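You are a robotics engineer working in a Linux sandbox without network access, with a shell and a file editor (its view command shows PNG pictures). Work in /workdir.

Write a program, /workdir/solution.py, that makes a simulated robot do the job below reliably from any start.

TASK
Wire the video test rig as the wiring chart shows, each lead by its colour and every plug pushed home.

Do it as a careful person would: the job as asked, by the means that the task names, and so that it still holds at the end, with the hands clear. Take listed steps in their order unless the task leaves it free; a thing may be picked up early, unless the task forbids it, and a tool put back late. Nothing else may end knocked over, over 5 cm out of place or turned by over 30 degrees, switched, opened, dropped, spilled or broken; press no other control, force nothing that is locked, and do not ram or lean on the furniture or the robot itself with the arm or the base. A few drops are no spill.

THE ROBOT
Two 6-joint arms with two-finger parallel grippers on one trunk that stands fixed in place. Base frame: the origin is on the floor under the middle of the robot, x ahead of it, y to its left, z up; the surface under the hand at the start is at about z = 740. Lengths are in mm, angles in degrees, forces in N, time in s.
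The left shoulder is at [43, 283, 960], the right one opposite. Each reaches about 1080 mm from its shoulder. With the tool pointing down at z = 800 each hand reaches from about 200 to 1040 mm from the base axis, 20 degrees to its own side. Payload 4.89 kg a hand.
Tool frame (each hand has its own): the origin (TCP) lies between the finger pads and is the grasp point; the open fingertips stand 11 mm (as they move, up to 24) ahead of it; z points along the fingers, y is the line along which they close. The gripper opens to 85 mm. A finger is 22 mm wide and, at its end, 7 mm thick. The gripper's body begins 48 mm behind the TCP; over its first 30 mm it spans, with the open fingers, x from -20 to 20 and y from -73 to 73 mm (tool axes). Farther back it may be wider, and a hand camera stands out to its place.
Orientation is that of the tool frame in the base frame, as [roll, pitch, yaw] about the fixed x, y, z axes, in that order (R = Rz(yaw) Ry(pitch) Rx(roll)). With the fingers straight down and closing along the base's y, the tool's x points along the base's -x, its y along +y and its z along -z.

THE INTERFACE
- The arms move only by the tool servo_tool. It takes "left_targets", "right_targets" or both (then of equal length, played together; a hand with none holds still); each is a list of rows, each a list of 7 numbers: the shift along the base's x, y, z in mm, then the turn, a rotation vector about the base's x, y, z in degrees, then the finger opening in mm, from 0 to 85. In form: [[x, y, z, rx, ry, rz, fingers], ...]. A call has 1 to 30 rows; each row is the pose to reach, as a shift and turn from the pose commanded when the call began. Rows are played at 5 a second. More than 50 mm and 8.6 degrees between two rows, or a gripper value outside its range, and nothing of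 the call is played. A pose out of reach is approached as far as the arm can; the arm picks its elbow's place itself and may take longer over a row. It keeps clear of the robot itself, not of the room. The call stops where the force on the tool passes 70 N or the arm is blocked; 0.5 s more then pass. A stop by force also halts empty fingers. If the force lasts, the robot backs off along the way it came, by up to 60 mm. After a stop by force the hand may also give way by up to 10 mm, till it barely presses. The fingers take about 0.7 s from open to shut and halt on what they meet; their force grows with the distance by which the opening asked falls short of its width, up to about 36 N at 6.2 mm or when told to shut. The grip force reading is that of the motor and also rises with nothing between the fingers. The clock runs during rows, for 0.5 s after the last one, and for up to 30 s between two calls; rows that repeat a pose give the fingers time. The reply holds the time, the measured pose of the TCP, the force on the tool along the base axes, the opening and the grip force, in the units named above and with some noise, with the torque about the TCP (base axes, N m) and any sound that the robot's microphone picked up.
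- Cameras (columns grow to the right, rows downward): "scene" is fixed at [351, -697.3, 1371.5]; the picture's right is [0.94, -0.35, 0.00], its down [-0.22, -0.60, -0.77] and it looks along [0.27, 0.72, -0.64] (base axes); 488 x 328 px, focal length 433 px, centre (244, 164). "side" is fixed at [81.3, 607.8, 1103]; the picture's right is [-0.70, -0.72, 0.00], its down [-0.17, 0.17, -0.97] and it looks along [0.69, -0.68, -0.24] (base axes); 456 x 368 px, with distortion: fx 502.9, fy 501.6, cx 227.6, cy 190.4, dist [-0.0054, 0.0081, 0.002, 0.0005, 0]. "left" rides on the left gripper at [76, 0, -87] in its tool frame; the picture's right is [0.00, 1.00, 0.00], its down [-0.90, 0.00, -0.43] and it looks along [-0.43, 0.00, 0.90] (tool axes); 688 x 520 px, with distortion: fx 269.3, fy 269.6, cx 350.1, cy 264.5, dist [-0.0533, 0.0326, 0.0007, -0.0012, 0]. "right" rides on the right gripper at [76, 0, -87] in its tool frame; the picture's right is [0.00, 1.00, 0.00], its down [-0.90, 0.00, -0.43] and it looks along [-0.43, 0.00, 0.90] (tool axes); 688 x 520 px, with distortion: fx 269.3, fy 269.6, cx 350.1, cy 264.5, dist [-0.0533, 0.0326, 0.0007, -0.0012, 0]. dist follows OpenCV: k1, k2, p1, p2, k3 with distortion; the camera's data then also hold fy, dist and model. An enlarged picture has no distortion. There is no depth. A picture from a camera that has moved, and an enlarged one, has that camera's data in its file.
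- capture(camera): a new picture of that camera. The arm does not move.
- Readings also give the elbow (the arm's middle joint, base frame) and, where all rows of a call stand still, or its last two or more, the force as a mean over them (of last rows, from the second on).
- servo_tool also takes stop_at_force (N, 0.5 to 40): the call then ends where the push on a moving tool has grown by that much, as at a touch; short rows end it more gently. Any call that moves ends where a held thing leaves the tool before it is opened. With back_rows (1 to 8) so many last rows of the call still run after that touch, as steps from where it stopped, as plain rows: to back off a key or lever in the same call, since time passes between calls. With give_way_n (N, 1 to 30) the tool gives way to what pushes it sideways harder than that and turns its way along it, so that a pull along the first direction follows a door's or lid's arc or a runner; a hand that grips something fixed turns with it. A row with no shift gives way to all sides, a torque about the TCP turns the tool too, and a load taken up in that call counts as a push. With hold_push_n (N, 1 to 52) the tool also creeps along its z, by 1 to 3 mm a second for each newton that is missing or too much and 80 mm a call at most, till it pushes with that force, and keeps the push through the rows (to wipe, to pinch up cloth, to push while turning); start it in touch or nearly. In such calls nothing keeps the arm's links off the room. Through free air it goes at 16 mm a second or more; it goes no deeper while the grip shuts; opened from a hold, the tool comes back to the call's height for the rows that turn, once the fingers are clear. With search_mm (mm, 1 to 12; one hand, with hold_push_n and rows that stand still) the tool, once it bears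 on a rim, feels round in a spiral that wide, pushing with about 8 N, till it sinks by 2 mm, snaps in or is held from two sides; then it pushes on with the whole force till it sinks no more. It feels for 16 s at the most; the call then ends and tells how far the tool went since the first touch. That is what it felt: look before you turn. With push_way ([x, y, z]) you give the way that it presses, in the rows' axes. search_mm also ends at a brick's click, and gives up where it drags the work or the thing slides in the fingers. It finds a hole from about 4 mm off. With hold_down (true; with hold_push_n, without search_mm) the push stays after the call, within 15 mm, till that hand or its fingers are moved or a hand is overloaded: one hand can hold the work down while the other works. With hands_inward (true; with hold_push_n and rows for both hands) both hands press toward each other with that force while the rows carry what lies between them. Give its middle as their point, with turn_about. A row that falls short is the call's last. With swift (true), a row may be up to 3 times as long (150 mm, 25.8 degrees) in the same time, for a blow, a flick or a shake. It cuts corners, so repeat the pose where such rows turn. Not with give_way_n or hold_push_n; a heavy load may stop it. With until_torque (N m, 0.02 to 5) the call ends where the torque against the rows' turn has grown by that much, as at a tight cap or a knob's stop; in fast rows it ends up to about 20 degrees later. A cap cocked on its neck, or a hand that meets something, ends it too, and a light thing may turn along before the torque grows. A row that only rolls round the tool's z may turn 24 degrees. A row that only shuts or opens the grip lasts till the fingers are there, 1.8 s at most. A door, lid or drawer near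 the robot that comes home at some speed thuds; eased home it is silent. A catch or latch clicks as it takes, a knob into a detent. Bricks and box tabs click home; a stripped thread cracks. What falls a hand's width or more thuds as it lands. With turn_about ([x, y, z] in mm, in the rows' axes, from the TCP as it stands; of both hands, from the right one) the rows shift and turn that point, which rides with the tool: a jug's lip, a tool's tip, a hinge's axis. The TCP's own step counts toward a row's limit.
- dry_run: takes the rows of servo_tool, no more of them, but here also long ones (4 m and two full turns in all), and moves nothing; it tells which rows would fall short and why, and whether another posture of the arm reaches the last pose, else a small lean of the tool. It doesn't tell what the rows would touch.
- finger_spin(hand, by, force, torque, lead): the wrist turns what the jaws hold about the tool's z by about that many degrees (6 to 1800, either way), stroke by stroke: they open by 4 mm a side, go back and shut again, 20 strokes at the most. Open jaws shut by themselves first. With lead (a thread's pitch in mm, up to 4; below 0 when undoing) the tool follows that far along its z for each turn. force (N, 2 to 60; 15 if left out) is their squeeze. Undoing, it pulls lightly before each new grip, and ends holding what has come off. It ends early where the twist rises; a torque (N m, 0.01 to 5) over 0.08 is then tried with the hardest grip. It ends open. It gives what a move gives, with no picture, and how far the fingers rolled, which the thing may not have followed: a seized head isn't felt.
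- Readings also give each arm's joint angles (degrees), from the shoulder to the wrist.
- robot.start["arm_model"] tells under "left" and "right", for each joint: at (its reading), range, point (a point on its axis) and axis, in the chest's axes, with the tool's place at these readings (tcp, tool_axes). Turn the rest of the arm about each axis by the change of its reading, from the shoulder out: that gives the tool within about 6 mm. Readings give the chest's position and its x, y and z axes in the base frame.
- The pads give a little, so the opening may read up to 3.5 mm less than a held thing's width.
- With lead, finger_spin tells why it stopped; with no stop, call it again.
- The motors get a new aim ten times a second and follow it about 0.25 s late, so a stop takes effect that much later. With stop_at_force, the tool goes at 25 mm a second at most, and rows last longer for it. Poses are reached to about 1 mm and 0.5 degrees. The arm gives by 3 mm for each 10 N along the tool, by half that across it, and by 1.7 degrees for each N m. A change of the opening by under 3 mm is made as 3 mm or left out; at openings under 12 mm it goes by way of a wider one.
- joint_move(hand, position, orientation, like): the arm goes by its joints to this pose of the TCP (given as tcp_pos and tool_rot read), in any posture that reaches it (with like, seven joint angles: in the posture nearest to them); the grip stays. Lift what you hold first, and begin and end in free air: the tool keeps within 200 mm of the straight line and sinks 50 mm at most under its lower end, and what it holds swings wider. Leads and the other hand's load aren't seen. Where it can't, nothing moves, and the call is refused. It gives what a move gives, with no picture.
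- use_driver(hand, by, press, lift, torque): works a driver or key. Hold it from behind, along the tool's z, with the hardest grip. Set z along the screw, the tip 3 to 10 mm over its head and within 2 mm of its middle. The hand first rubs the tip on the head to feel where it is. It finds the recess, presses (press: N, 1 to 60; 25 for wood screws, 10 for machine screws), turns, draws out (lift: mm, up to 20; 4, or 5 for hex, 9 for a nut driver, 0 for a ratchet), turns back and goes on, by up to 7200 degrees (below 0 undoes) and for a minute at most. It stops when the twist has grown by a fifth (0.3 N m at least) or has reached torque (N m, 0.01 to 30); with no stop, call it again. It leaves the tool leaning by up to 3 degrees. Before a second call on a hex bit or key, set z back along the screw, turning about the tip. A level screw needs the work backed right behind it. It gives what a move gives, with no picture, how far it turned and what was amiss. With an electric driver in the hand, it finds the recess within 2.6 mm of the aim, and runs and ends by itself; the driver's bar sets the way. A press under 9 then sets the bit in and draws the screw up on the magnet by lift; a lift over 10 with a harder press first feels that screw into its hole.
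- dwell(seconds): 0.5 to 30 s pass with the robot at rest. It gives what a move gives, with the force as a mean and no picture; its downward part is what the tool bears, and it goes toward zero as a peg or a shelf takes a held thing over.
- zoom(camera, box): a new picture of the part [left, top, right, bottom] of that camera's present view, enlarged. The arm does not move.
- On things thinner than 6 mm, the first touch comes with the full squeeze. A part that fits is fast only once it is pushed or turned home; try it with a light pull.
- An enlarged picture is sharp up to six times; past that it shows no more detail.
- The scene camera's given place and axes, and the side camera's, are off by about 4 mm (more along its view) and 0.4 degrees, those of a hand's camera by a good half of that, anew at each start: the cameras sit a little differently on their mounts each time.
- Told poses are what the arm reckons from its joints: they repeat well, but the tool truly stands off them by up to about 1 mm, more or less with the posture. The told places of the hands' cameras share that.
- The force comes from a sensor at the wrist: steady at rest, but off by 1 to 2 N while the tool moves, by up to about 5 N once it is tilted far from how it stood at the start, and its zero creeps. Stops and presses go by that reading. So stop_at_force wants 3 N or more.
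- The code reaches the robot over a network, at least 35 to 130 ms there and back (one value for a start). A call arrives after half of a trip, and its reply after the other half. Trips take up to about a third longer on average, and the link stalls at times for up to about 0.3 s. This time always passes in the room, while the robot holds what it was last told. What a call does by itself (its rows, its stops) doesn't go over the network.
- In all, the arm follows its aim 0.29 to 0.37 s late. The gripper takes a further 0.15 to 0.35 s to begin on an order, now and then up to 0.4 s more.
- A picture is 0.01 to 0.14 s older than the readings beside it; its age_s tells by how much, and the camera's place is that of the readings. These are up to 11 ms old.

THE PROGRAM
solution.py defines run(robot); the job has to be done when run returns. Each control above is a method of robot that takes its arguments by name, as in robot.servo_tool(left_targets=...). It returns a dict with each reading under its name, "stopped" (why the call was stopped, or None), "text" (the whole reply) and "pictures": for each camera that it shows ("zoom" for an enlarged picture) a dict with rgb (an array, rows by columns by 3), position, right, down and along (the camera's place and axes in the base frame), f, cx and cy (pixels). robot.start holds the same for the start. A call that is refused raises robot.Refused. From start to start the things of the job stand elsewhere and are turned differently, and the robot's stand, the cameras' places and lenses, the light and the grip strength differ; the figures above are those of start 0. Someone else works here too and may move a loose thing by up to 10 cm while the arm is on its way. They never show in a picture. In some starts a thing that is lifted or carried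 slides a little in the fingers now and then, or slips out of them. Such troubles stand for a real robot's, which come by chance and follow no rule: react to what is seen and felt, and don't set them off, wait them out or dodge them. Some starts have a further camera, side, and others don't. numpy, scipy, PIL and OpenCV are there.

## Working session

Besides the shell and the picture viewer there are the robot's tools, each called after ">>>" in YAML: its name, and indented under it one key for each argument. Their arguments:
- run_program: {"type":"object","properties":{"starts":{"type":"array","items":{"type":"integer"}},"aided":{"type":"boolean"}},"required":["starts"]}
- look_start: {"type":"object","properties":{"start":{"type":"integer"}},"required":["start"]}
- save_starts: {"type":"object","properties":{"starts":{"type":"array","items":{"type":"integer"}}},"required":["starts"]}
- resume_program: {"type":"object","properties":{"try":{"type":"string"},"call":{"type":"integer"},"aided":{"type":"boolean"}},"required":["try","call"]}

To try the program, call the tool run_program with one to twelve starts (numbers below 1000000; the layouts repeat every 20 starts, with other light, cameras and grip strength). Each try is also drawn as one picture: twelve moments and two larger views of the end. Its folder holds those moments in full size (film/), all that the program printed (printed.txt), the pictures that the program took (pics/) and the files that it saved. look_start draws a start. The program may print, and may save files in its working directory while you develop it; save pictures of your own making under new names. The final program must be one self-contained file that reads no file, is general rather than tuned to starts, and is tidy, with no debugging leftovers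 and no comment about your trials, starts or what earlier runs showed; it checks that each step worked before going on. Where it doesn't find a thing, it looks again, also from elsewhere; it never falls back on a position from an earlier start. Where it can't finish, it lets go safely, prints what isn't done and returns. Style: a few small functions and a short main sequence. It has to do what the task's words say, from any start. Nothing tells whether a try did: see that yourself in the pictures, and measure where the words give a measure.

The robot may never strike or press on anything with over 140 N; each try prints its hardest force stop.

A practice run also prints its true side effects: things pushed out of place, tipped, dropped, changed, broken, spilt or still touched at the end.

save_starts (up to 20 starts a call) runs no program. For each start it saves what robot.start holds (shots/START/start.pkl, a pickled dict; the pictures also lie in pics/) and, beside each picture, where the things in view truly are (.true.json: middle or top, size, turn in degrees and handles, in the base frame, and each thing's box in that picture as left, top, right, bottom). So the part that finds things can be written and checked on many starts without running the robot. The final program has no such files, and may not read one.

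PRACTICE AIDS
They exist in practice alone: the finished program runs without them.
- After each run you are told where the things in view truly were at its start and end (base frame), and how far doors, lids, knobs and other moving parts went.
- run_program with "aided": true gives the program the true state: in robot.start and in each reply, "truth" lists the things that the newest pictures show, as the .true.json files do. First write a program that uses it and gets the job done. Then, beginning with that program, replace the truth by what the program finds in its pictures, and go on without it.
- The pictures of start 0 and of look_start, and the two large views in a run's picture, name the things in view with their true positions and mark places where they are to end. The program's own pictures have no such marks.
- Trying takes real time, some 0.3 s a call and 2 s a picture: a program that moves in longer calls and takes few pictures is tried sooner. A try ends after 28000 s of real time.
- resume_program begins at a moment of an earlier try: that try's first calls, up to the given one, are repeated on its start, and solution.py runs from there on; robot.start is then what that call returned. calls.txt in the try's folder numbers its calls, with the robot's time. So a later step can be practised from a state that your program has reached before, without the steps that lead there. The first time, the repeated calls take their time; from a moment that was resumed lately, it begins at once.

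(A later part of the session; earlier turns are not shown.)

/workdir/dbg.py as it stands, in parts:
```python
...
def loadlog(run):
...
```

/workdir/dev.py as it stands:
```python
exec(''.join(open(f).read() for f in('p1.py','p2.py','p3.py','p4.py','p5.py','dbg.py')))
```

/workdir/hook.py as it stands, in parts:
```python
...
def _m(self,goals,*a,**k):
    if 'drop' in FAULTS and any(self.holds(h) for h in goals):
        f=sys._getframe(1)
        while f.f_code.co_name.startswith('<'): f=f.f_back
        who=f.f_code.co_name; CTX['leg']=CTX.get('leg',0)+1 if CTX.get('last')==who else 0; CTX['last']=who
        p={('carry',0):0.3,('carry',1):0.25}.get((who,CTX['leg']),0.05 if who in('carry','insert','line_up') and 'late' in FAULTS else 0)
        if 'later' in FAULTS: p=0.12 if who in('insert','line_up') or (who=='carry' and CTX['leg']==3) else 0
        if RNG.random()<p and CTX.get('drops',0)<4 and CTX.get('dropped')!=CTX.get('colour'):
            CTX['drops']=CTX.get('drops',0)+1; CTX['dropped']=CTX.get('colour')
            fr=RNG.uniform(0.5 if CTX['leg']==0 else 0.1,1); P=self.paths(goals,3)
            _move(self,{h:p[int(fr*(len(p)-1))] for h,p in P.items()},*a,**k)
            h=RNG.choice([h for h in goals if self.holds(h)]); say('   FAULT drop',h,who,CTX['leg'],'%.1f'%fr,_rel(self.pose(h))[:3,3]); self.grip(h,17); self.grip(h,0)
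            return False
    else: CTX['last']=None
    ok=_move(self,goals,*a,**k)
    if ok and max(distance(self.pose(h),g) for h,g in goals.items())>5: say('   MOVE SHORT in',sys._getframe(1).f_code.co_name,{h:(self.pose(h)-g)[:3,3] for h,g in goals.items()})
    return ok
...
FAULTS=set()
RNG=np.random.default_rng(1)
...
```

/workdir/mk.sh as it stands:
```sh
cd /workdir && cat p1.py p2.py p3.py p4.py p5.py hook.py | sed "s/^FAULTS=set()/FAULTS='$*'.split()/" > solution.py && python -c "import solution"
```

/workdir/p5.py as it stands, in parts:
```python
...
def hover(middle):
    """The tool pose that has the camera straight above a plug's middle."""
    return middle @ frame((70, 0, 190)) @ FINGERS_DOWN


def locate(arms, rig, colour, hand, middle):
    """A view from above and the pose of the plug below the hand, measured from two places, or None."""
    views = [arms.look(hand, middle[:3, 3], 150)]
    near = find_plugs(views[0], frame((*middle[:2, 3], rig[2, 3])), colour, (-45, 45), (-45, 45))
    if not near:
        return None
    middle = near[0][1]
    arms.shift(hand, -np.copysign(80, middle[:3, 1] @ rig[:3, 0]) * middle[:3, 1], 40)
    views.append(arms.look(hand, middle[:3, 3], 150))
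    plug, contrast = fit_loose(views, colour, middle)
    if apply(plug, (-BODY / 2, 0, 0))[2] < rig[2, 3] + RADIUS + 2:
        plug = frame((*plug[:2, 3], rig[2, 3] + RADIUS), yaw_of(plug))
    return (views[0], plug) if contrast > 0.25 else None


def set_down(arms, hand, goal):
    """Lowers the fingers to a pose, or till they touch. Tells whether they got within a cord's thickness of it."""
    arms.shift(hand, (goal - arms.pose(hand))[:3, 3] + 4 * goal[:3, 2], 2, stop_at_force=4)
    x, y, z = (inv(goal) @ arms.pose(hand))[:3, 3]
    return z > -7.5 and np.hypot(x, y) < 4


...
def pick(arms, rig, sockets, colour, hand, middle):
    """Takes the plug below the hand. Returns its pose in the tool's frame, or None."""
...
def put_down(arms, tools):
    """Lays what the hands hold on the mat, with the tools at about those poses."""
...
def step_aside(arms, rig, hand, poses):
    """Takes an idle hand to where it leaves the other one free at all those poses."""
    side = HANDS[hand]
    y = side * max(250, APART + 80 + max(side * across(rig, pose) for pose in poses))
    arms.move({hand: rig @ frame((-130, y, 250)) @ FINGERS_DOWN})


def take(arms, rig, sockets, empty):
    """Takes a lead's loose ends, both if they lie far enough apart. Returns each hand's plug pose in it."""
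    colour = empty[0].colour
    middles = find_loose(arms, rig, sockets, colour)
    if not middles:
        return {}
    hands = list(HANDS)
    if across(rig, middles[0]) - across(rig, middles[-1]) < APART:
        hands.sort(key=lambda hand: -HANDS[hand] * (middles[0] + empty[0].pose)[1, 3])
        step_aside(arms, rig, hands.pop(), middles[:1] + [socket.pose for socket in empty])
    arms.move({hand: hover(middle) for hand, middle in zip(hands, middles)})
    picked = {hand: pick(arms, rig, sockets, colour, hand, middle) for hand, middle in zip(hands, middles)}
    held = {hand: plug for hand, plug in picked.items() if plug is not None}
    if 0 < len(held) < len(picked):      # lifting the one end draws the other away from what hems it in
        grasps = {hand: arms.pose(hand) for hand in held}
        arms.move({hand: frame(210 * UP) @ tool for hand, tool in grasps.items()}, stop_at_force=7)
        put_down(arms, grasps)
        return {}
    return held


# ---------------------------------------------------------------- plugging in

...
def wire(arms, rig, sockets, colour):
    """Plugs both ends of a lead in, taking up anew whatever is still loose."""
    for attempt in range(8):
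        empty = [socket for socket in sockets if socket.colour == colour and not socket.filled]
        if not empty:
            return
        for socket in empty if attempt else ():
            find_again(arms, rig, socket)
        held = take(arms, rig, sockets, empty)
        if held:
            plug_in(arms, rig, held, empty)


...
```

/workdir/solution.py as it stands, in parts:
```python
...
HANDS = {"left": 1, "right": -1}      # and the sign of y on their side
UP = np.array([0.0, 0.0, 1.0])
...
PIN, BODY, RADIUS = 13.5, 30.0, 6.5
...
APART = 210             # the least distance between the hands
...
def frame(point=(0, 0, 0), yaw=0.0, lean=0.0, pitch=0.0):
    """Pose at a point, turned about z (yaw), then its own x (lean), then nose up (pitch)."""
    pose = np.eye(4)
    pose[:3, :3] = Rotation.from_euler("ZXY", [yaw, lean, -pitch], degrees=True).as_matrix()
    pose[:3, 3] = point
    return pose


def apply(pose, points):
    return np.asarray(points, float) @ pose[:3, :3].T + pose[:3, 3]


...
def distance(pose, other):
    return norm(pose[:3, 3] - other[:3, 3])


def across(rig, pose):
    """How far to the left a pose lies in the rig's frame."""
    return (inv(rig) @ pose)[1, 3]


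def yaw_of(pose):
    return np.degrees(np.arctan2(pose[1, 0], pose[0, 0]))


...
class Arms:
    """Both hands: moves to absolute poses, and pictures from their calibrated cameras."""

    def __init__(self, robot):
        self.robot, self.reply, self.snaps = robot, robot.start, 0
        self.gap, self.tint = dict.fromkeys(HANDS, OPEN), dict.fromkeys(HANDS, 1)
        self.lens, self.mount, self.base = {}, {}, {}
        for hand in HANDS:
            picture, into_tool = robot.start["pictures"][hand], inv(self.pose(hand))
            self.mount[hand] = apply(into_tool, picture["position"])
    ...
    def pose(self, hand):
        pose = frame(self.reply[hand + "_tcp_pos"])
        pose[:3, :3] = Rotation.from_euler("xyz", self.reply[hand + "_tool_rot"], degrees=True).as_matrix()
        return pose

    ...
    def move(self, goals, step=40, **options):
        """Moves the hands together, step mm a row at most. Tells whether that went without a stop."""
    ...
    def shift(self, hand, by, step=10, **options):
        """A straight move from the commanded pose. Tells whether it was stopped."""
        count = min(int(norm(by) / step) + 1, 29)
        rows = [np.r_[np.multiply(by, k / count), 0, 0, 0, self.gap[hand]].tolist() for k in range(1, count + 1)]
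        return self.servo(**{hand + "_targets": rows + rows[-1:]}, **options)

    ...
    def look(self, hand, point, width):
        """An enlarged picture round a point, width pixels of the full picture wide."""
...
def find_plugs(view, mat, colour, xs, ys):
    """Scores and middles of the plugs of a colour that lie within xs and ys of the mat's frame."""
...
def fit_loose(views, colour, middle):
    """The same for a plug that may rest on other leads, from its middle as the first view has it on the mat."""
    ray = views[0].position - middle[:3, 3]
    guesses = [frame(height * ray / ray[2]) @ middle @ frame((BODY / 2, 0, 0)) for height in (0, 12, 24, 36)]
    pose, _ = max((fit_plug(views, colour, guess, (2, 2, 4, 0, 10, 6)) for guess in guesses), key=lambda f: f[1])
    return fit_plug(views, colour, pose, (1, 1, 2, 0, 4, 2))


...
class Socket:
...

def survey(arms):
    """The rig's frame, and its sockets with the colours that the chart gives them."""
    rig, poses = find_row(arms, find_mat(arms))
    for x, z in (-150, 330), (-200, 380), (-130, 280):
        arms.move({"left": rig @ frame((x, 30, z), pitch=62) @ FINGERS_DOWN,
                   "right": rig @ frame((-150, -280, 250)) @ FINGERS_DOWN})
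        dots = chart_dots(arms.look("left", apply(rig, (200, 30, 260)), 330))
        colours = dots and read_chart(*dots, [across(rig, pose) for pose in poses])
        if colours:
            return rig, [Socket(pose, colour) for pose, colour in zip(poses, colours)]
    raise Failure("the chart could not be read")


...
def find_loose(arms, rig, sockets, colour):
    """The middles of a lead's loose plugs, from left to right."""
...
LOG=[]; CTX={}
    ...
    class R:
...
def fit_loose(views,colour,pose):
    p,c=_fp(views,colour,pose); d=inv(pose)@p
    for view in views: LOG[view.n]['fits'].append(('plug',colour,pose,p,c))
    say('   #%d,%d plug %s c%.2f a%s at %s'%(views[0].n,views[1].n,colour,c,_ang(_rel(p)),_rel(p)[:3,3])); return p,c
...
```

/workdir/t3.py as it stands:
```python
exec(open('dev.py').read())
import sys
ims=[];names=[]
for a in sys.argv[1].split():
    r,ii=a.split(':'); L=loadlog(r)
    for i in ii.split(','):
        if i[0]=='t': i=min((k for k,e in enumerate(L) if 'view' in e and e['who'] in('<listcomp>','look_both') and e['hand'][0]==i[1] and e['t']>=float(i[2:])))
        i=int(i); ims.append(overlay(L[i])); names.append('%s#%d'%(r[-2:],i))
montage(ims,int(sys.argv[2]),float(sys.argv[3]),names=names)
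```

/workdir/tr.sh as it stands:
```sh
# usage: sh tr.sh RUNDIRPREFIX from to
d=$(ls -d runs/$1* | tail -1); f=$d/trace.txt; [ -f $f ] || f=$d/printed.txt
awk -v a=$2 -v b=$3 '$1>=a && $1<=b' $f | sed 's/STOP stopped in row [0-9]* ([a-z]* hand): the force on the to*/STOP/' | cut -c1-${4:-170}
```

```bash
cd /workdir && python - <<'E'
s=open('p5.py').read()
old=s[s.index("def locate("):s.index("def set_down(")]
new='''def locate(arms, rig, colour, hand, middle):
    """A view from above and the pose of the plug below the hand, measured from two places, or None."""
    above = arms.look(hand, middle[:3, 3], 150)
    arms.shift(hand, -np.copysign(80, middle[:3, 1] @ rig[:3, 0]) * middle[:3, 1], 40)
    aside = arms.look(hand, middle[:3, 3], 150)
    for views in (above, aside), (aside, above):
        near = find_plugs(views[0], frame((*middle[:2, 3], rig[2, 3])), colour, (-45, 45), (-45, 45))
        plug, contrast = fit_loose(views, colour, near[0][1]) if near else (None, 0)
        if contrast > 0.25:
            flat = apply(plug, (-BODY / 2, 0, 0))[2] < rig[2, 3] + RADIUS + 2
            return above, frame((*plug[:2, 3], rig[2, 3] + RADIUS), yaw_of(plug)) if flat else plug
    return None


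'''
s=s.replace(old,new)
old=s[s.index("def take("):s.index("# ---------------------------------------------------------------- plugging in")]
new='''def take(arms, rig, sockets, empty, lift):
    """Takes a lead's loose ends, both if they lie far enough apart. Returns each hand's plug pose in it.

    If one end is hidden or hemmed in, the other one is only lifted that high and laid back, which draws it out.
    """
    colour = empty[0].colour
    middles = find_loose(arms, rig, sockets, colour)
    if not middles:
        return {}
    hands = list(HANDS)
    if across(rig, middles[0]) - across(rig, middles[-1]) < APART:
        hands.sort(key=lambda hand: -HANDS[hand] * (middles[0] + empty[0].pose)[1, 3])
        step_aside(arms, rig, hands.pop(), middles[:1] + [socket.pose for socket in empty])
    arms.move({hand: hover(middle) for hand, middle in zip(hands, middles)})
    picked = {hand: pick(arms, rig, sockets, colour, hand, middle) for hand, middle in zip(hands, middles)}
    held = {hand: plug for hand, plug in picked.items() if plug is not None}
    if held and (len(held) < len(hands) or len(middles) < len(empty)):
        grasps = {hand: arms.pose(hand) for hand in held}
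        arms.move({hand: frame(lift * UP) @ tool for hand, tool in grasps.items()}, stop_at_force=7)
        put_down(arms, grasps)
        return {}
    return held


'''
s=s.replace(old,new)
s=s.replace("for attempt in range(8):","for attempt in range(10):")
s=s.replace("held = take(arms, rig, sockets, empty)","held = take(arms, rig, sockets, empty, 100 + 35 * attempt)")
open('p5.py','w').write(s)
E
cat > mkres.py <<'E'
# python mkres.py RUN TIME colour[,colour] ATTEMPT [faults]  -> solution.py that goes on from that moment
exec(open('dev.py').read())
import sys,os,re
run,t,cols,att=sys.argv[1],float(sys.argv[2]),sys.argv[3].split(','),int(sys.argv[4])
L=loadlog(run); R=[e for e in L if e['who']=='rig'][0]
S=[[p,c,False] for p,c in R['sockets']]; last=None
for e in L:
    if e.get('t',0)>t: break
    for k,c,p0,p,con in (e['fits'] if 'jpg' in e else []):
        if k=='ring' and con>0.25: last=min(S,key=lambda s:distance(s[0],p)); last[0]=p
    if e['who']=='servo' and any('snap' in x for x in e['extra']): last[2]=True
tint={e['hand']:np.array(e['tint']).tolist() for e in L if 'jpg' in e and e['who']!='calibrate'}
os.system('sh mk.sh '+' '.join(sys.argv[5:]))
s=open('solution.py').read().replace('for attempt in range(10):','for attempt in range(CTX.pop("att",0),10):')
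s+=f'''
def survey(arms):
    arms.mount={{h:np.array(m) for h,m in {({h:m.tolist() for h,m in R['mount'].items()})}.items()}}; arms.tint={{h:np.array(m,np.float32) for h,m in {tint}.items()}}
    rig=np.array({R['rig'].tolist()}); sockets=[Socket(np.array(p),c,f) for p,c,f in {[(p.tolist(),c,f) for p,c,f in S]}]
    CTX.update(rig=rig,sockets=sockets,att={att}); LOG.append(dict(who='rig',rig=rig,sockets=[(s.pose.copy(),s.colour) for s in sockets],mount=dict(arms.mount)))
    return rig,sockets
def wiring_order(*a): return {cols}
'''
open('solution.py','w').write(s)
print([int(s[2]) for s in S])
C=open(f'runs/{run}/calls.txt').read().split('\n')
print('\n'.join(l[:110] for l in C if (m:=re.search(r'([\d.]+) s',l)) and abs(float(m.group(1))-t)<5))
E
python mkres.py 037_start246 718 purple 1; head -3 runs/037_start246/calls.txt | cut -c1-150
```

```text
[0, 1, 0, 1, 1, 1, 1, 1, 1, 1, 1, 1, 0, 0]
310 714.8 s servo_tool
311 716.6 s servo_tool
312 718.5 s servo_tool
313 722.0 s servo_tool
314 722.1 s zoom
315 722.2 s zoom
1 2.3 s servo_tool
2 2.4 s zoom
3 2.7 s zoom
```

>>> resume_program:
  try: "037_start246"
  call: 312
  aided: true

```text
start 246: the program ran to its end; ended at 957 s after 96 calls; force stops 0; side effects: none; picture: runs/038_start246/film.png
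truly, at the start (base frame, mm): video lead middle [677.0, -7.0, 753.0]; jack plug middle [679.0, 225.0, 756.0], turned -68.0 degrees; jack plug middle [676.0, -238.0, 756.0], turned -14.0 degrees; audio lead middle [645.0, -152.0, 753.0]; jack plug middle [647.0, 80.0, 756.0], turned -70.0 degrees; jack plug middle [644.0, -384.0, 756.0], turned -48.0 degrees; video lead middle [615.0, -18.0, 753.0]; jack plug middle [617.0, 214.0, 756.0], turned -70.0 degrees; jack plug middle [614.0, -250.0, 756.0], turned -48.0 degrees; video lead middle [583.0, -138.0, 753.0]; jack plug middle [585.0, 94.0, 756.0], turned -67.0 degrees; jack plug middle [582.0, -370.0, 756.0], turned -25.0 degrees; audio lead middle [554.0, 0.0, 753.0]; jack plug middle [555.0, 232.0, 756.0], turned -40.0 degrees; jack plug middle [552.0, -232.0, 756.0], turned -19.0 degrees; video lead middle [521.0, -149.0, 753.0]
truly, at the end (base frame, mm): video lead middle [587.0, -93.0, 770.0]; jack plug middle [706.0, -13.0, 792.0], turned 73.0 degrees; jack plug middle [705.0, -177.0, 792.0], turned 176.0 degrees; audio lead middle [586.0, 137.0, 771.0]; jack plug middle [707.0, 186.0, 792.0], turned 83.0 degrees; jack plug middle [706.0, 83.0, 792.0], turned -114.0 degrees; video lead middle [585.0, -296.0, 770.0]; jack plug middle [704.0, -253.0, 792.0], turned -128.0 degrees; jack plug middle [703.0, -365.0, 792.0], turned -89.0 degrees; video lead middle [598.0, -79.0, 778.0]; jack plug middle [706.0, 51.0, 792.0], turned 19.0 degrees; jack plug middle [704.0, -209.0, 792.0], turned -143.0 degrees; audio lead middle [555.0, 0.0, 753.0]; jack plug middle [555.0, 232.0, 756.0], turned -5.0 degrees; jack plug middle [545.0, -231.0, 756.0], turned 166.0 degrees; video lead middle [585.0, -71.0,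 771.0]
snapped 12 max gap inf
Not done: one white plug is not home in its socket.
Not done: one white plug is not home in its socket.
```

```bash
cd /workdir && grep "plug \|plan\|FLANK\|-> \|take [lr]\|thud" runs/038_start246/trace.txt | cut -c1-140; python mkres.py 037_start245 1054 white 1
```

```text
  746    #11,13 plug purple c0.57 a[65.6  0.1  0.3] at [-92.1 301.    7. ]
  746    plan [-21.9  -0. ] [ 0. 14.] clear 22.6 cords 4.3 | [-21.9  -0. ] [ 0. 14.] clear 22.6 cords 4.3 |
  769    #18,20 plug purple c0.56 a[-77.6   0.   -0.9] at [-148.5 -169.1    6.7]
  769    plan [-21.9   0. ] [ 0. 14.] clear 71.5 cords -3.7 | [-21.9   0. ] [ 0. 14.] clear 71.5 cords -3.7 |
  791   -> pick None
  797    take l [-100.9  281.   161. ] F[ 0.2 -0.3 -1.9] g12.8 
  832    #42,44 plug purple c0.56 a[51.1  0.  -1.2] at [-86.  304.8   6.2]
  832    plan [-21.9   0. ] [ 0. 14.] clear 28.1 cords 5.7 | [-21.9   0. ] [ 0. 14.] clear 28.1 cords 5.7 |
  855    #49,51 plug purple c0.57 a[-89.1   0.   -0.8] at [-155.3 -143.8    6.6]
  855    plan [-21.9  -0. ] [ 0. 14.] clear 63.0 cords -3.7 | [-21.9  -0. ] [ 0. 14.] clear 63.0 cords -3.7 |
  874    FLANKED
[1, 1, 0, 1, 1, 1, 1, 1, 1, 1, 1, 1, 1, 1]
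443 1050.0 s servo_tool
444 1052.0 s servo_tool
445 1053.9 s servo_tool
446 1056.6 s servo_tool
447 1056.7 s zoom
448 1056.9 s zoom
```

>>> resume_program:
  try: "037_start245"
  call: 445
  aided: true

```text
start 245: the program ran to its end; ended at 1193 s after 62 calls; force stops 0; side effects: none; picture: runs/039_start245/film.png
truly, at the start (base frame, mm): video lead middle [692.0, 148.0, 753.0]; jack plug middle [692.0, 380.0, 756.0], turned -59.0 degrees; jack plug middle [692.0, -84.0, 756.0], turned -20.0 degrees; audio lead middle [661.0, 2.0, 753.0]; jack plug middle [661.0, 234.0, 756.0], turned -62.0 degrees; jack plug middle [661.0, -230.0, 756.0], turned -53.0 degrees; video lead middle [630.0, 136.0, 753.0]; jack plug middle [630.0, 368.0, 756.0], turned -62.0 degrees; jack plug middle [630.0, -96.0, 756.0], turned -53.0 degrees; video lead middle [599.0, 16.0, 753.0]; jack plug middle [599.0, 248.0, 756.0], turned -63.0 degrees; jack plug middle [599.0, -216.0, 756.0], turned -32.0 degrees; audio lead middle [568.0, 154.0, 753.0]; jack plug middle [568.0, 386.0, 756.0], turned -40.0 degrees; jack plug middle [568.0, -78.0, 756.0], turned -24.0 degrees; video lead middle [537.0, 4.0, 753.0]
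truly, at the end (base frame, mm): video lead middle [602.0, 61.0, 770.0]; jack plug middle [720.0, 142.0, 792.0], turned 67.0 degrees; jack plug middle [720.0, -22.0, 792.0], turned 151.0 degrees; audio lead middle [600.0, 291.0, 770.0]; jack plug middle [720.0, 341.0, 792.0], turned 59.0 degrees; jack plug middle [720.0, 238.0, 792.0], turned 139.0 degrees; video lead middle [600.0, -153.0, 770.0]; jack plug middle [720.0, -98.0, 792.0], turned 12.0 degrees; jack plug middle [720.0, -210.0, 792.0], turned 107.0 degrees; video lead middle [620.0, 79.0, 780.0]; jack plug middle [720.0, 206.0, 792.0], turned -91.0 degrees; jack plug middle [720.0, -54.0, 792.0], turned -158.0 degrees; audio lead middle [599.0, 331.0, 771.0]; jack plug middle [720.0, 385.0, 792.0], turned 29.0 degrees; jack plug middle [720.0, 270.0, 792.0], turned 53.0 degrees; video lead middle [599.0, 82.0, 771.0]
snapped 14 max gap 2.9
```

```bash
cd /workdir && python - <<'E'
h=open('hook.py').read()
h=h.replace("        if RNG.random()<p and CTX.get('drops',0)<4 and","        if 'every' in FAULTS: p={('carry',0):0.4,('carry',1):1}.get((who,CTX['leg']),0)\n        if RNG.random()<p and CTX.get('drops',0)<(7 if 'every' in FAULTS else 4) and")
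h=h.replace("0.1,1); P=self.paths","0.1,0.6 if 'every' in FAULTS and CTX['leg'] else 1); P=self.paths")
open('hook.py','w').write(h)
E
sh mk.sh drop every
```

```text
(no output)
```

>>> run_program:
  starts: [247,248,249,251,253,254,255,270]
  aided: true

```text
start 247: the program ran to its end; ended at 1721 s after 691 calls; force stops 0; side effects: none; picture: runs/040_start247/film.png
truly, at the start (base frame, mm): video lead middle [728.0, 193.0, 753.0]; jack plug middle [730.0, 425.0, 756.0], turned -68.0 degrees; jack plug middle [725.0, -39.0, 756.0], turned -15.0 degrees; audio lead middle [695.0, 48.0, 753.0]; jack plug middle [697.0, 279.0, 756.0], turned -70.0 degrees; jack plug middle [692.0, -185.0, 756.0], turned -48.0 degrees; video lead middle [665.0, 182.0, 753.0]; jack plug middle [668.0, 414.0, 756.0], turned -70.0 degrees; jack plug middle [663.0, -50.0, 756.0], turned -48.0 degrees; video lead middle [633.0, 62.0, 753.0]; jack plug middle [636.0, 294.0, 756.0], turned -67.0 degrees; jack plug middle [631.0, -170.0, 756.0], turned -26.0 degrees; audio lead middle [604.0, 200.0, 753.0]; jack plug middle [606.0, 432.0, 756.0], turned -40.0 degrees; jack plug middle [601.0, -32.0, 756.0], turned -19.0 degrees; video lead middle [571.0, 51.0, 753.0]
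truly, at the end (base frame, mm): video lead middle [637.0, 107.0, 769.0]; jack plug middle [756.0, 187.0, 792.0], turned 59.0 degrees; jack plug middle [754.0, 22.0, 792.0], turned 106.0 degrees; audio lead middle [639.0, 361.0, 773.0]; jack plug middle [755.0, 389.0, 792.0], turned -75.0 degrees; jack plug middle [757.0, 283.0, 792.0], turned -90.0 degrees; video lead middle [633.0, -111.0, 769.0]; jack plug middle [753.0, -54.0, 792.0], turned 0.0 degrees; jack plug middle [752.0, -165.0, 792.0], turned 115.0 degrees; video lead middle [648.0, 120.0, 778.0]; jack plug middle [757.0, 251.0, 792.0], turned -48.0 degrees; jack plug middle [754.0, -10.0, 792.0], turned 130.0 degrees; audio lead middle [636.0, 383.0, 771.0]; jack plug middle [758.0, 433.0, 792.0], turned -124.0 degrees; jack plug middle [758.0, 315.0, 792.0], turned -89.0 degrees; video lead middle [635.0, 127.0, 770.0]
snapped 14 max gap 3.0

start 248: the program ran to its end; ended at 2746 s after 1108 calls; force stops 0; side effects: none; picture: runs/040_start248/film.png
truly, at the start (base frame, mm): video lead middle [689.0, 192.0, 753.0]; jack plug middle [692.0, 424.0, 756.0], turned -69.0 degrees; jack plug middle [685.0, -40.0, 756.0], turned -15.0 degrees; audio lead middle [656.0, 46.0, 753.0]; jack plug middle [659.0, 278.0, 756.0], turned -70.0 degrees; jack plug middle [652.0, -186.0, 756.0], turned -48.0 degrees; video lead middle [627.0, 181.0, 753.0]; jack plug middle [630.0, 413.0, 756.0], turned -70.0 degrees; jack plug middle [623.0, -51.0, 756.0], turned -48.0 degrees; video lead middle [594.0, 61.0, 753.0]; jack plug middle [597.0, 293.0, 756.0], turned -68.0 degrees; jack plug middle [590.0, -171.0, 756.0], turned -26.0 degrees; audio lead middle [565.0, 200.0, 753.0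]; jack plug middle [568.0, 431.0, 756.0], turned -40.0 degrees; jack plug middle [561.0, -32.0, 756.0], turned -19.0 degrees; video lead middle [532.0, 50.0, 753.0]
truly, at the end (base frame, mm): video lead middle [597.0, 105.0, 769.0]; jack plug middle [717.0, 186.0, 792.0], turned 41.0 degrees; jack plug middle [715.0, 21.0, 792.0], turned 113.0 degrees; audio lead middle [594.0, 329.0, 773.0]; jack plug middle [712.0, 388.0, 792.0], turned -86.0 degrees; jack plug middle [717.0, 282.0, 792.0], turned -96.0 degrees; video lead middle [528.0, 123.0, 753.0]; jack plug middle [595.0, 324.0, 756.0], turned 109.0 degrees; jack plug middle [607.0, -50.0, 756.0], turned -147.0 degrees; video lead middle [609.0, 119.0, 778.0]; jack plug middle [718.0, 250.0, 792.0], turned 61.0 degrees; jack plug middle [714.0, -11.0, 792.0], turned -178.0 degrees; audio lead middle [594.0, 374.0, 770.0]; jack plug middle [710.0, 432.0, 791.0], turned -81.0 degrees; jack plug middle [719.0, 314.0, 792.0], turned -85.0 degrees; video lead middle [595.0, 126.0, 771.0]
snapped 11 max gap inf
Not done: one white plug is not home in its socket.
Not done: one orange plug is not home in its socket.
Not done: one purple plug is not home in its socket.
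Not done: one purple plug is not home in its socket.

start 249: the program ran to its end; ended at 3537 s after 1275 calls; force stops 0; side effects: none; picture: runs/040_start249/film.png
truly, at the start (base frame, mm): video lead middle [679.0, 56.0, 753.0]; jack plug middle [683.0, 288.0, 756.0], turned -150.0 degrees; jack plug middle [676.0, -176.0, 756.0], turned 1.0 degrees; audio lead middle [646.0, -90.0, 753.0]; jack plug middle [649.0, 142.0, 756.0], turned -151.0 degrees; jack plug middle [642.0, -322.0, 756.0], turned -5.0 degrees; video lead middle [617.0, 45.0, 753.0]; jack plug middle [620.0, 277.0, 756.0], turned -150.0 degrees; jack plug middle [613.0, -187.0, 756.0], turned -3.0 degrees; video lead middle [584.0, -75.0, 753.0]; jack plug middle [588.0, 157.0, 756.0], turned -146.0 degrees; jack plug middle [581.0, -307.0, 756.0], turned -5.0 degrees; audio lead middle [555.0, 64.0, 753.0]; jack plug middle [559.0, 296.0, 756.0], turned -144.0 degrees; jack plug middle [552.0, -168.0, 756.0], turned -3.0 degrees; video lead middle [522.0, -86.0, 753.0]
truly, at the end (base frame, mm): video lead middle [588.0, -30.0, 768.0]; jack plug middle [707.0, 49.0, 792.0], turned 77.0 degrees; jack plug middle [705.0, -116.0, 792.0], turned 99.0 degrees; audio lead middle [609.0, 118.0, 780.0]; jack plug middle [697.0, 229.0, 792.0], turned 89.0 degrees; jack plug middle [707.0, 145.0, 792.0], turned -96.0 degrees; video lead middle [501.0, 98.0, 756.0]; jack plug middle [570.0, 27.0, 760.0], turned 151.0 degrees; jack plug middle [493.0, 17.0, 760.0], turned -75.0 degrees; video lead middle [600.0, -15.0, 775.0]; jack plug middle [708.0, 113.0, 792.0], turned 56.0 degrees; jack plug middle [704.0, -148.0, 792.0], turned -125.0 degrees; audio lead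 middle [525.0, 84.0, 756.0]; jack plug middle [571.0, 309.0, 756.0], turned -25.0 degrees; jack plug middle [538.0, -144.0, 757.0], turned -78.0 degrees; video lead middle [586.0, -8.0, 769.0]
snapped 10 max gap inf
Not done: one white plug is not home in its socket.
Not done: one orange plug is not home in its socket.
Not done: one white plug is not home in its socket.
Not done: one purple plug is not home in its socket.
Not done: one purple plug is not home in its socket.

start 251: the program ran to its end; ended at 1535 s after 634 calls; force stops 0; side effects: none; picture: runs/040_start251/film.png
truly, at the start (base frame, mm): video lead middle [696.0, 97.0, 753.0]; jack plug middle [693.0, 329.0, 756.0], turned -67.0 degrees; jack plug middle [697.0, -135.0, 756.0], turned -13.0 degrees; audio lead middle [666.0, -50.0, 753.0]; jack plug middle [664.0, 182.0, 756.0], turned -69.0 degrees; jack plug middle [668.0, -282.0, 756.0], turned -47.0 degrees; video lead middle [633.0, 84.0, 753.0]; jack plug middle [631.0, 316.0, 756.0], turned -69.0 degrees; jack plug middle [636.0, -148.0, 756.0], turned -47.0 degrees; video lead middle [604.0, -36.0, 753.0]; jack plug middle [602.0, 196.0, 756.0], turned -66.0 degrees; jack plug middle [606.0, -268.0, 756.0], turned -25.0 degrees; audio lead middle [572.0, 102.0, 753.0]; jack plug middle [569.0, 334.0, 756.0], turned -39.0 degrees; jack plug middle [573.0, -130.0, 756.0], turned -18.0 degrees; video lead middle [542.0, -49.0, 753.0]
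truly, at the end (base frame, mm): video lead middle [606.0, 8.0, 769.0]; jack plug middle [724.0, 91.0, 792.0], turned 80.0 degrees; jack plug middle [725.0, -74.0, 792.0], turned 96.0 degrees; audio lead middle [602.0, 238.0, 770.0]; jack plug middle [722.0, 290.0, 792.0], turned -85.0 degrees; jack plug middle [723.0, 187.0, 792.0], turned 128.0 degrees; video lead middle [608.0, -206.0, 768.0]; jack plug middle [726.0, -150.0, 792.0], turned 68.0 degrees; jack plug middle [727.0, -261.0, 792.0], turned 106.0 degrees; video lead middle [617.0, 22.0, 778.0]; jack plug middle [723.0, 155.0, 792.0], turned -63.0 degrees; jack plug middle [726.0, -106.0, 792.0], turned 107.0 degrees; audio lead middle [601.0, 277.0, 772.0]; jack plug middle [722.0, 334.0, 792.0], turned -160.0 degrees; jack plug middle [723.0, 219.0, 792.0], turned 2.0 degrees; video lead middle [604.0, 27.0, 770.0]
snapped 14 max gap 3.3

start 253: the program ran to its end; ended at 1589 s after 638 calls; force stops 0; side effects: none; picture: runs/040_start253/film.png
truly, at the start (base frame, mm): video lead middle [690.0, 94.0, 753.0]; jack plug middle [697.0, 326.0, 756.0], turned -70.0 degrees; jack plug middle [682.0, -138.0, 756.0], turned -16.0 degrees; audio lead middle [654.0, -51.0, 753.0]; jack plug middle [662.0, 181.0, 756.0], turned -71.0 degrees; jack plug middle [647.0, -283.0, 756.0], turned -49.0 degrees; video lead middle [627.0, 84.0, 753.0]; jack plug middle [635.0, 316.0, 756.0], turned -71.0 degrees; jack plug middle [620.0, -148.0, 756.0], turned -49.0 degrees; video lead middle [593.0, -35.0, 753.0]; jack plug middle [600.0, 197.0, 756.0], turned -69.0 degrees; jack plug middle [585.0, -267.0, 756.0], turned -27.0 degrees; audio lead middle [566.0, 104.0, 753.0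]; jack plug middle [574.0, 336.0, 756.0], turned -41.0 degrees; jack plug middle [558.0, -128.0, 756.0], turned -20.0 degrees; video lead middle [530.0, -45.0, 753.0]
truly, at the end (base frame, mm): video lead middle [597.0, 10.0, 769.0]; jack plug middle [718.0, 87.0, 792.0], turned -9.0 degrees; jack plug middle [713.0, -77.0, 792.0], turned 130.0 degrees; audio lead middle [603.0, 242.0, 770.0]; jack plug middle [725.0, 286.0, 792.0], turned -54.0 degrees; jack plug middle [721.0, 183.0, 792.0], turned 152.0 degrees; video lead middle [588.0, -202.0, 770.0]; jack plug middle [710.0, -153.0, 792.0], turned -39.0 degrees; jack plug middle [707.0, -265.0, 792.0], turned 124.0 degrees; video lead middle [609.0, 24.0, 778.0]; jack plug middle [720.0, 151.0, 792.0], turned 49.0 degrees; jack plug middle [712.0, -109.0, 792.0], turned 159.0 degrees; audio lead middle [604.0, 277.0, 771.0]; jack plug middle [726.0, 330.0, 792.0], turned -22.0 degrees; jack plug middle [723.0, 215.0, 792.0], turned 41.0 degrees; video lead middle [595.0, 29.0, 770.0]
snapped 14 max gap 1.0

start 254: the program ran to its end; ended at 1657 s after 665 calls; force stops 0; side effects: none; picture: runs/040_start254/film.png
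truly, at the start (base frame, mm): video lead middle [741.0, -6.0, 753.0]; jack plug middle [738.0, 226.0, 756.0], turned -67.0 degrees; jack plug middle [743.0, -238.0, 756.0], turned -13.0 degrees; audio lead middle [711.0, -153.0, 753.0]; jack plug middle [708.0, 79.0, 756.0], turned -69.0 degrees; jack plug middle [714.0, -385.0, 756.0], turned -47.0 degrees; video lead middle [679.0, -19.0, 753.0]; jack plug middle [676.0, 213.0, 756.0], turned -69.0 degrees; jack plug middle [681.0, -251.0, 756.0], turned -47.0 degrees; video lead middle [649.0, -139.0, 753.0]; jack plug middle [646.0, 92.0, 756.0], turned -66.0 degrees; jack plug middle [652.0, -372.0, 756.0], turned -24.0 degrees; audio lead middle [617.0, -2.0, 753.0]; jack plug middle [614.0, 230.0, 756.0], turned -39.0 degrees; jack plug middle [619.0, -234.0, 756.0], turned -18.0 degrees; video lead middle [587.0, -152.0, 753.0]
truly, at the end (base frame, mm): video lead middle [652.0, -95.0, 769.0]; jack plug middle [769.0, -12.0, 792.0], turned -3.0 degrees; jack plug middle [771.0, -177.0, 792.0], turned 167.0 degrees; audio lead middle [647.0, 135.0, 770.0]; jack plug middle [767.0, 187.0, 792.0], turned 29.0 degrees; jack plug middle [768.0, 83.0, 792.0], turned -163.0 degrees; video lead middle [653.0, -308.0, 769.0]; jack plug middle [772.0, -253.0, 792.0], turned -86.0 degrees; jack plug middle [773.0, -364.0, 792.0], turned -170.0 degrees; video lead middle [663.0, -81.0, 778.0]; jack plug middle [768.0, 52.0, 792.0], turned -41.0 degrees; jack plug middle [771.0, -209.0, 792.0], turned 115.0 degrees; audio lead middle [646.0, 173.0, 772.0]; jack plug middle [766.0, 231.0, 792.0], turned -172.0 degrees; jack plug middle [768.0, 115.0, 792.0], turned -22.0 degrees; video lead middle [649.0, -76.0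, 770.0]
snapped 14 max gap 4.5

start 255: the program ran to its end; ended at 1536 s after 636 calls; force stops 0; side effects: none; picture: runs/040_start255/film.png
truly, at the start (base frame, mm): video lead middle [689.0, 3.0, 753.0]; jack plug middle [695.0, 235.0, 756.0], turned -149.0 degrees; jack plug middle [683.0, -229.0, 756.0], turned 5.0 degrees; audio lead middle [654.0, -142.0, 753.0]; jack plug middle [660.0, 89.0, 756.0], turned -143.0 degrees; jack plug middle [649.0, -374.0, 756.0], turned 11.0 degrees; video lead middle [627.0, -8.0, 753.0]; jack plug middle [633.0, 224.0, 756.0], turned -142.0 degrees; jack plug middle [621.0, -240.0, 756.0], turned 9.0 degrees; video lead middle [593.0, -127.0, 753.0]; jack plug middle [599.0, 105.0, 756.0], turned -140.0 degrees; jack plug middle [587.0, -359.0, 756.0], turned 9.0 degrees; audio lead middle [565.0, 12.0, 753.0]; jack plug middle [571.0, 244.0, 756.0], turned -135.0 degrees; jack plug middle [559.0, -220.0, 756.0], turned 8.0 degrees; video lead middle [530.0, -137.0, 753.0]
truly, at the end (base frame, mm): video lead middle [597.0, -83.0, 769.0]; jack plug middle [717.0, -4.0, 792.0], turned 13.0 degrees; jack plug middle [713.0, -169.0, 792.0], turned 125.0 degrees; audio lead middle [601.0, 136.0, 770.0]; jack plug middle [722.0, 194.0, 792.0], turned 29.0 degrees; jack plug middle [720.0, 92.0, 792.0], turned 138.0 degrees; video lead middle [590.0, -296.0, 769.0]; jack plug middle [711.0, -244.0, 792.0], turned -23.0 degrees; jack plug middle [708.0, -356.0, 792.0], turned 153.0 degrees; video lead middle [609.0, -68.0, 778.0]; jack plug middle [719.0, 60.0, 792.0], turned 22.0 degrees; jack plug middle [712.0, -200.0, 792.0], turned -177.0 degrees; audio lead middle [601.0, 186.0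, 772.0]; jack plug middle [724.0, 238.0, 792.0], turned -100.0 degrees; jack plug middle [721.0, 124.0, 792.0], turned -83.0 degrees; video lead middle [595.0, -63.0, 770.0]
snapped 14 max gap 4.1

start 270: the program ran to its end; ended at 1587 s after 637 calls; force stops 0; side effects: none; picture: runs/040_start270/film.png
truly, at the start (base frame, mm): video lead middle [703.0, 68.0, 753.0]; jack plug middle [542.0, 235.0, 756.0], turned -24.0 degrees; jack plug middle [863.0, -100.0, 756.0], turned 30.0 degrees; audio lead middle [781.0, -59.0, 753.0]; jack plug middle [620.0, 108.0, 756.0], turned -26.0 degrees; jack plug middle [942.0, -226.0, 756.0], turned -4.0 degrees; video lead middle [666.0, 16.0, 753.0]; jack plug middle [505.0, 183.0, 756.0], turned -26.0 degrees; jack plug middle [827.0, -151.0, 756.0], turned -4.0 degrees; video lead middle [727.0, -92.0, 753.0]; jack plug middle [566.0, 75.0, 756.0], turned -23.0 degrees; jack plug middle [888.0, -259.0, 756.0], turned 19.0 degrees; audio lead middle [609.0, -14.0, 753.0]; jack plug middle [448.0, 153.0, 756.0], turned 5.0 degrees; jack plug middle [770.0, -181.0, 756.0], turned 25.0 degrees; video lead middle [690.0, -144.0, 753.0]
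truly, at the end (base frame, mm): video lead middle [698.0, -58.0, 769.0]; jack plug middle [727.0, 83.0, 792.0], turned 107.0 degrees; jack plug middle [841.0, -36.0, 792.0], turned 155.0 degrees; audio lead middle [535.0, 109.0, 770.0]; jack plug middle [589.0, 227.0, 792.0], turned 48.0 degrees; jack plug middle [660.0, 152.0, 792.0], turned -93.0 degrees; video lead middle [845.0, -213.0, 770.0]; jack plug middle [894.0, -91.0, 792.0], turned -45.0 degrees; jack plug middle [971.0, -171.0, 792.0], turned 177.0 degrees; video lead middle [697.0, -40.0, 778.0]; jack plug middle [683.0, 129.0, 792.0], turned 28.0 degrees; jack plug middle [864.0, -59.0, 792.0], turned -125.0 degrees; audio lead middle [510.0, 134.0, 772.0]; jack plug middle [559.0, 258.0, 792.0], turned 150.0 degrees; jack plug middle [638.0, 175.0, 792.0], turned 70.0 degrees; video lead middle [683.0, -46.0, 770.0]
snapped 14 max gap 3.7
```

```bash
cd /workdir; python stats4.py 040 700 | grep -v "^ *[0-9]* [a-z]*: T[0-9]* F([lr],carry[01] [0-9.]*) !carry T[0-9]* @[-0-9,/]* @[-0-9,/]* \* \*$" | cut -c1-700
```

```text
040_start247
    1144 purple: T1144 F(l,carry1 0.5) !carry T1238 @-194,252,5/89 @-93,-215,6/-64 pull !carry T1344 @-194,253,6/88 @-95,-216,7/-68 * *
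    1488 white: T1488 pull F(r,carry1 0.5) !carry moved(0,5) T1583 @-163,317,8/96 @-183,-166,7/-90 * *
040_start248
    274 yellow: T274 !pick T330 @-193,151,4/85 @-198,-332,4/-84 F(l,carry1 0.4) !carry T421 @-189,156,4/84 @-197,-334,5/-80 * *
    1176 purple: T1176 F(l,carry1 0.3) !carry T1264 @-152,283,5/89 @-102,-200,5/-76 pull !carry T1362 @-152,285,6/89 !pick @-118,-201,6/-72 T1456 @-140,201,5/88 @-111,-200,5/-58 pull !carry T1557 @-138,202,5/78 @-110,-201,6/-53 pull !carry T1657 @-138,204,6/76 @-110,-202,7/-52 pull !carry T1756 @-138,205,5/73 @-110,-201,7/-50 pull !carry T1855 @-137,206,6/70 @-110,-203,8/-51 pull !carry T1953 @-136,206,7/68 @-109,-203,9/-51 pull !carry T2050 @-135,206,6/65 @-110,-204,6/-52 pull !carry
    2137 white: T2137 F(l,carry0 0.6) !carry moved(-6,6) T2220 @-164,281,6/87 @-162,-196,7/-70 !insert * nf T2397 @-10,301,40/-4 !pick nf T2443 @-9,302,39/-4 !pick nf T2488 @-10,302,41/-3 !pick nf T2533 @-10,302,41/-3 !pick nf T2577 @-10,301,40/-4 !pick nf T2623 @-10,302,41/-4 !pick nf T2668 @-10,301,41/-4 !pick nf T2714 @-9,302,40/-3 !pick
040_start249
    473 green: T473 F(r,carry0 0.6) !carry T556 @-225,301,7/89 @-227,-184,7/-91 pull !carry T645 @-224,304,7/89 @-226,-186,6/-90 * *
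    1200 purple: T1200 F(l,carry1 0.4) !carry T1287 @-173,262,5/90 @-94,-206,6/-68 pull !carry T1390 @-175,266,11/94 @-94,-208,6/-62 pull !carry T1504 @-184,254,6/88 @-99,-209,7/-64 pull !carry T1622 @-176,237,6/69 @-98,-194,8/-31 pull !carry T1737 @-164,218,11/45 @-99,-191,9/-27 pull !carry T1850 @-156,200,12/20 @-101,-187,8/-22 pull !carry T1962 @-154,191,12/5 @-101,-181,8/-13 pull !carry T2072 @-154,191,13/5 @-102,-180,7/-12 SLIP !carry T2179 @-99,30,8/-35 !pick @-112,-166,6/44
    2276 white: T2276 F(r,carry1 0.4) !carry nf T2380 @-161,322,5/93 @-176,-160,7/-82 pull !carry nf T2514 @-157,322,6/79 @-176,-159,8/-82 pull !carry nf T2645 @-155,322,6/76 @-176,-156,5/-80 pull !carry nf T2774 @-154,323,6/74 @-175,-155,6/-77 pull !carry nf T2903 @-152,323,6/74 @-175,-154,6/-74 pull !carry nf T3034 @-151,324,5/73 @-175,-153,7/-74 pull !carry nf T3166 @-150,323,6/72 @-174,-154,5/-73 pull !carry nf T3298 @-150,324,6/72 @-174,-153,7/-73 pull !carry nf T3428 @-149,324,6/71 @-174,-153,6/-75 pull !carry
040_start251
040_start253
040_start254
    268 yellow: T268 F(l,carry1 0.2) !carry moved(4,-2) T354 @-190,159,7/86 @-197,-330,7/-91 * *
    1350 white: T1350 SLIP !carry T1432 @-162,315,5/90 @-167,-171,7/-92 F(r,carry1 0.4) !carry T1529 @-164,322,5/99 @-177,-159,6/-85 * *
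040_start255
040_start270
```

```bash
cd /workdir && sh tr.sh 040_start248 1176 1365 170 | grep "carry \|FAULT\|plug \|FLANK"; sh tr.sh 040_start249 1200 1392 170 | grep "carry \|FAULT\|plug \|FLANK";  sh tr.sh 040_start247 1144 1420 170 | grep "carry \|FAULT\|plug \|FLANK"; python t3.py "040_start248:tl1170,tl1264,tl1362 040_start249:tl1195,tl1287,tl1390 040_start247:tl1140,tl1238,tl1344" 3 0.62
```

```text
 1184    #491,493 plug purple c0.44 a[85.4 -0.1  3.1] at [-96.  301.8   6. ]
 1207    #500,502 plug purple c0.57 a[-90.5   0.    0.9] at [-103.9 -191.3    6.2]
 1229 carry True
 1235    FAULT drop left carry 1 0.3 [-127.   271.6  122.8]
 1236    carry l [-127.7  272.1  122.6] F[ 1.8 -1.6  0.7] g16.7  heard: thud
 1252   -> carry False
 1279    #528,530 plug purple c0.46 a[89.1  0.   0.5] at [-152.2  283.3    5.3]
 1299    FLANKED
 1306    #538,540 plug purple c0.56 a[-75.6  -0.    0.7] at [-101.9 -199.5    5.3]
 1328 carry True
 1333    carry l [-157.8  252.2  112.7] F[ 4.2 -1.9 -1.2] g13.1 r [-123.  -168.5  106.6] F[ 1.3  0.  -0.5] g12.8 STOP
 1350   -> carry False
 1208    #495,497 plug purple c0.56 a[86.   0.  -0.4] at [-100.3  293.4    5.6]
 1230    #502,504 plug purple c0.56 a[-89.5   0.    0.9] at [ -99.9 -197.     7.8]
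 1251 carry True
 1258    FAULT drop left carry 1 0.4 [-137.6  263.6  132.3]
 1260    carry l [-137.6  263.6  132.4] F[-0.7 -0.5  0. ] g16.7  heard: thud
 1275   -> carry False
 1302    #530,532 plug purple c0.50 a[90.  -0.  -2.6] at [-172.8  261.8    5. ]
 1324    FLANKED
 1333    #540,542 plug purple c0.57 a[-68.4  -0.    0.8] at [ -94.5 -206.2    5.8]
 1354 carry True
 1361    carry l [-183.8  235.3  153.6] F[ 1.6 -1.4 -1.7] g12.8 r [-151.6 -179.4  149.6] F[ 0.1 -0.1 -0.2] g12.8 STOP
 1378   -> carry False
 1152    #459,461 plug purple c0.48 a[86.1  0.  -0.7] at [-99.9 295.4   6.9]
 1179    #468,470 plug purple c0.55 a[-90.2  -0.   -0.7] at [-101.6 -195.7    7.4]
 1200 carry True
 1208    FAULT drop left carry 1 0.5 [-147.3  267.3  145.4]
 1210    carry l [-147.3  267.3  145.5] F[ 0.5  0.1 -0.2] g16.8  heard: thud
 1226   -> carry False
 1253    #496,498 plug purple c0.35 a[88.6  0.   1.9] at [-193.6  252.1    5.4]
 1283    #505,507 plug purple c0.55 a[-63.8  -0.   -1.5] at [ -93.4 -215.     6.2]
 1305 carry True
 1313    carry l [-193.8  225.5  155.3] F[ 2.8  0.1 -1.6] g12.9 r [-156.7 -190.6  157.5] F[0.  0.6 1.4] g13.3 STOP
 1331   -> carry False
 1365    #538,540 plug purple c0.48 a[88.1 -0.  -0.7] at [-194.5  252.9    6.5]
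 1387    FLANKED
 1396    #548,550 plug purple c0.57 a[-67.7   0.    0. ] at [ -94.6 -216.2    7.2]
 1418 carry True
```

View /workdir/v/a.png

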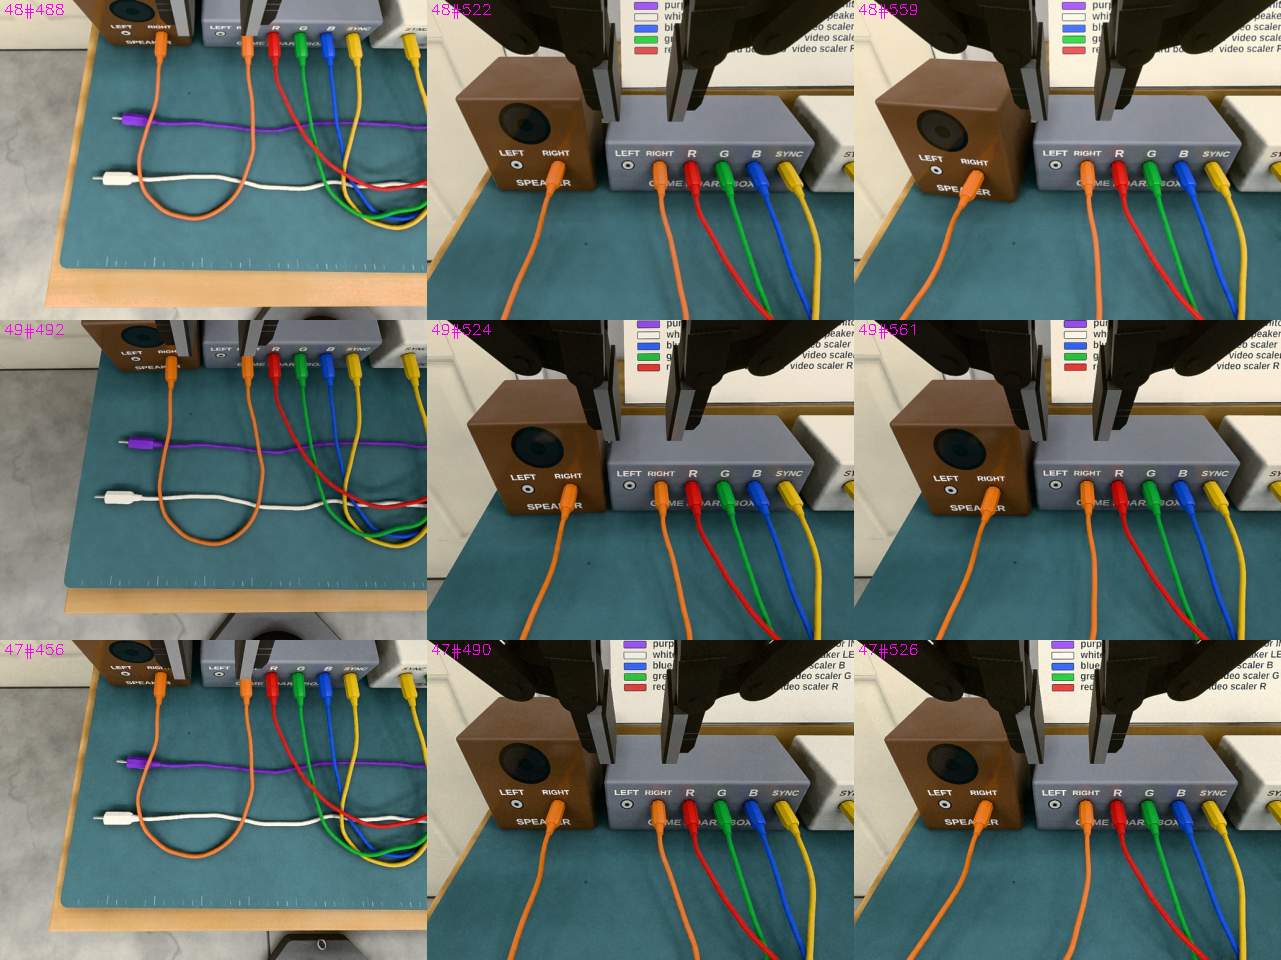

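```bash
cd /workdir && python t3.py "040_start248:525,528,562 040_start249:527,530,564 040_start247:493,496,529" 3 0.62
```

```text
(no output)
```

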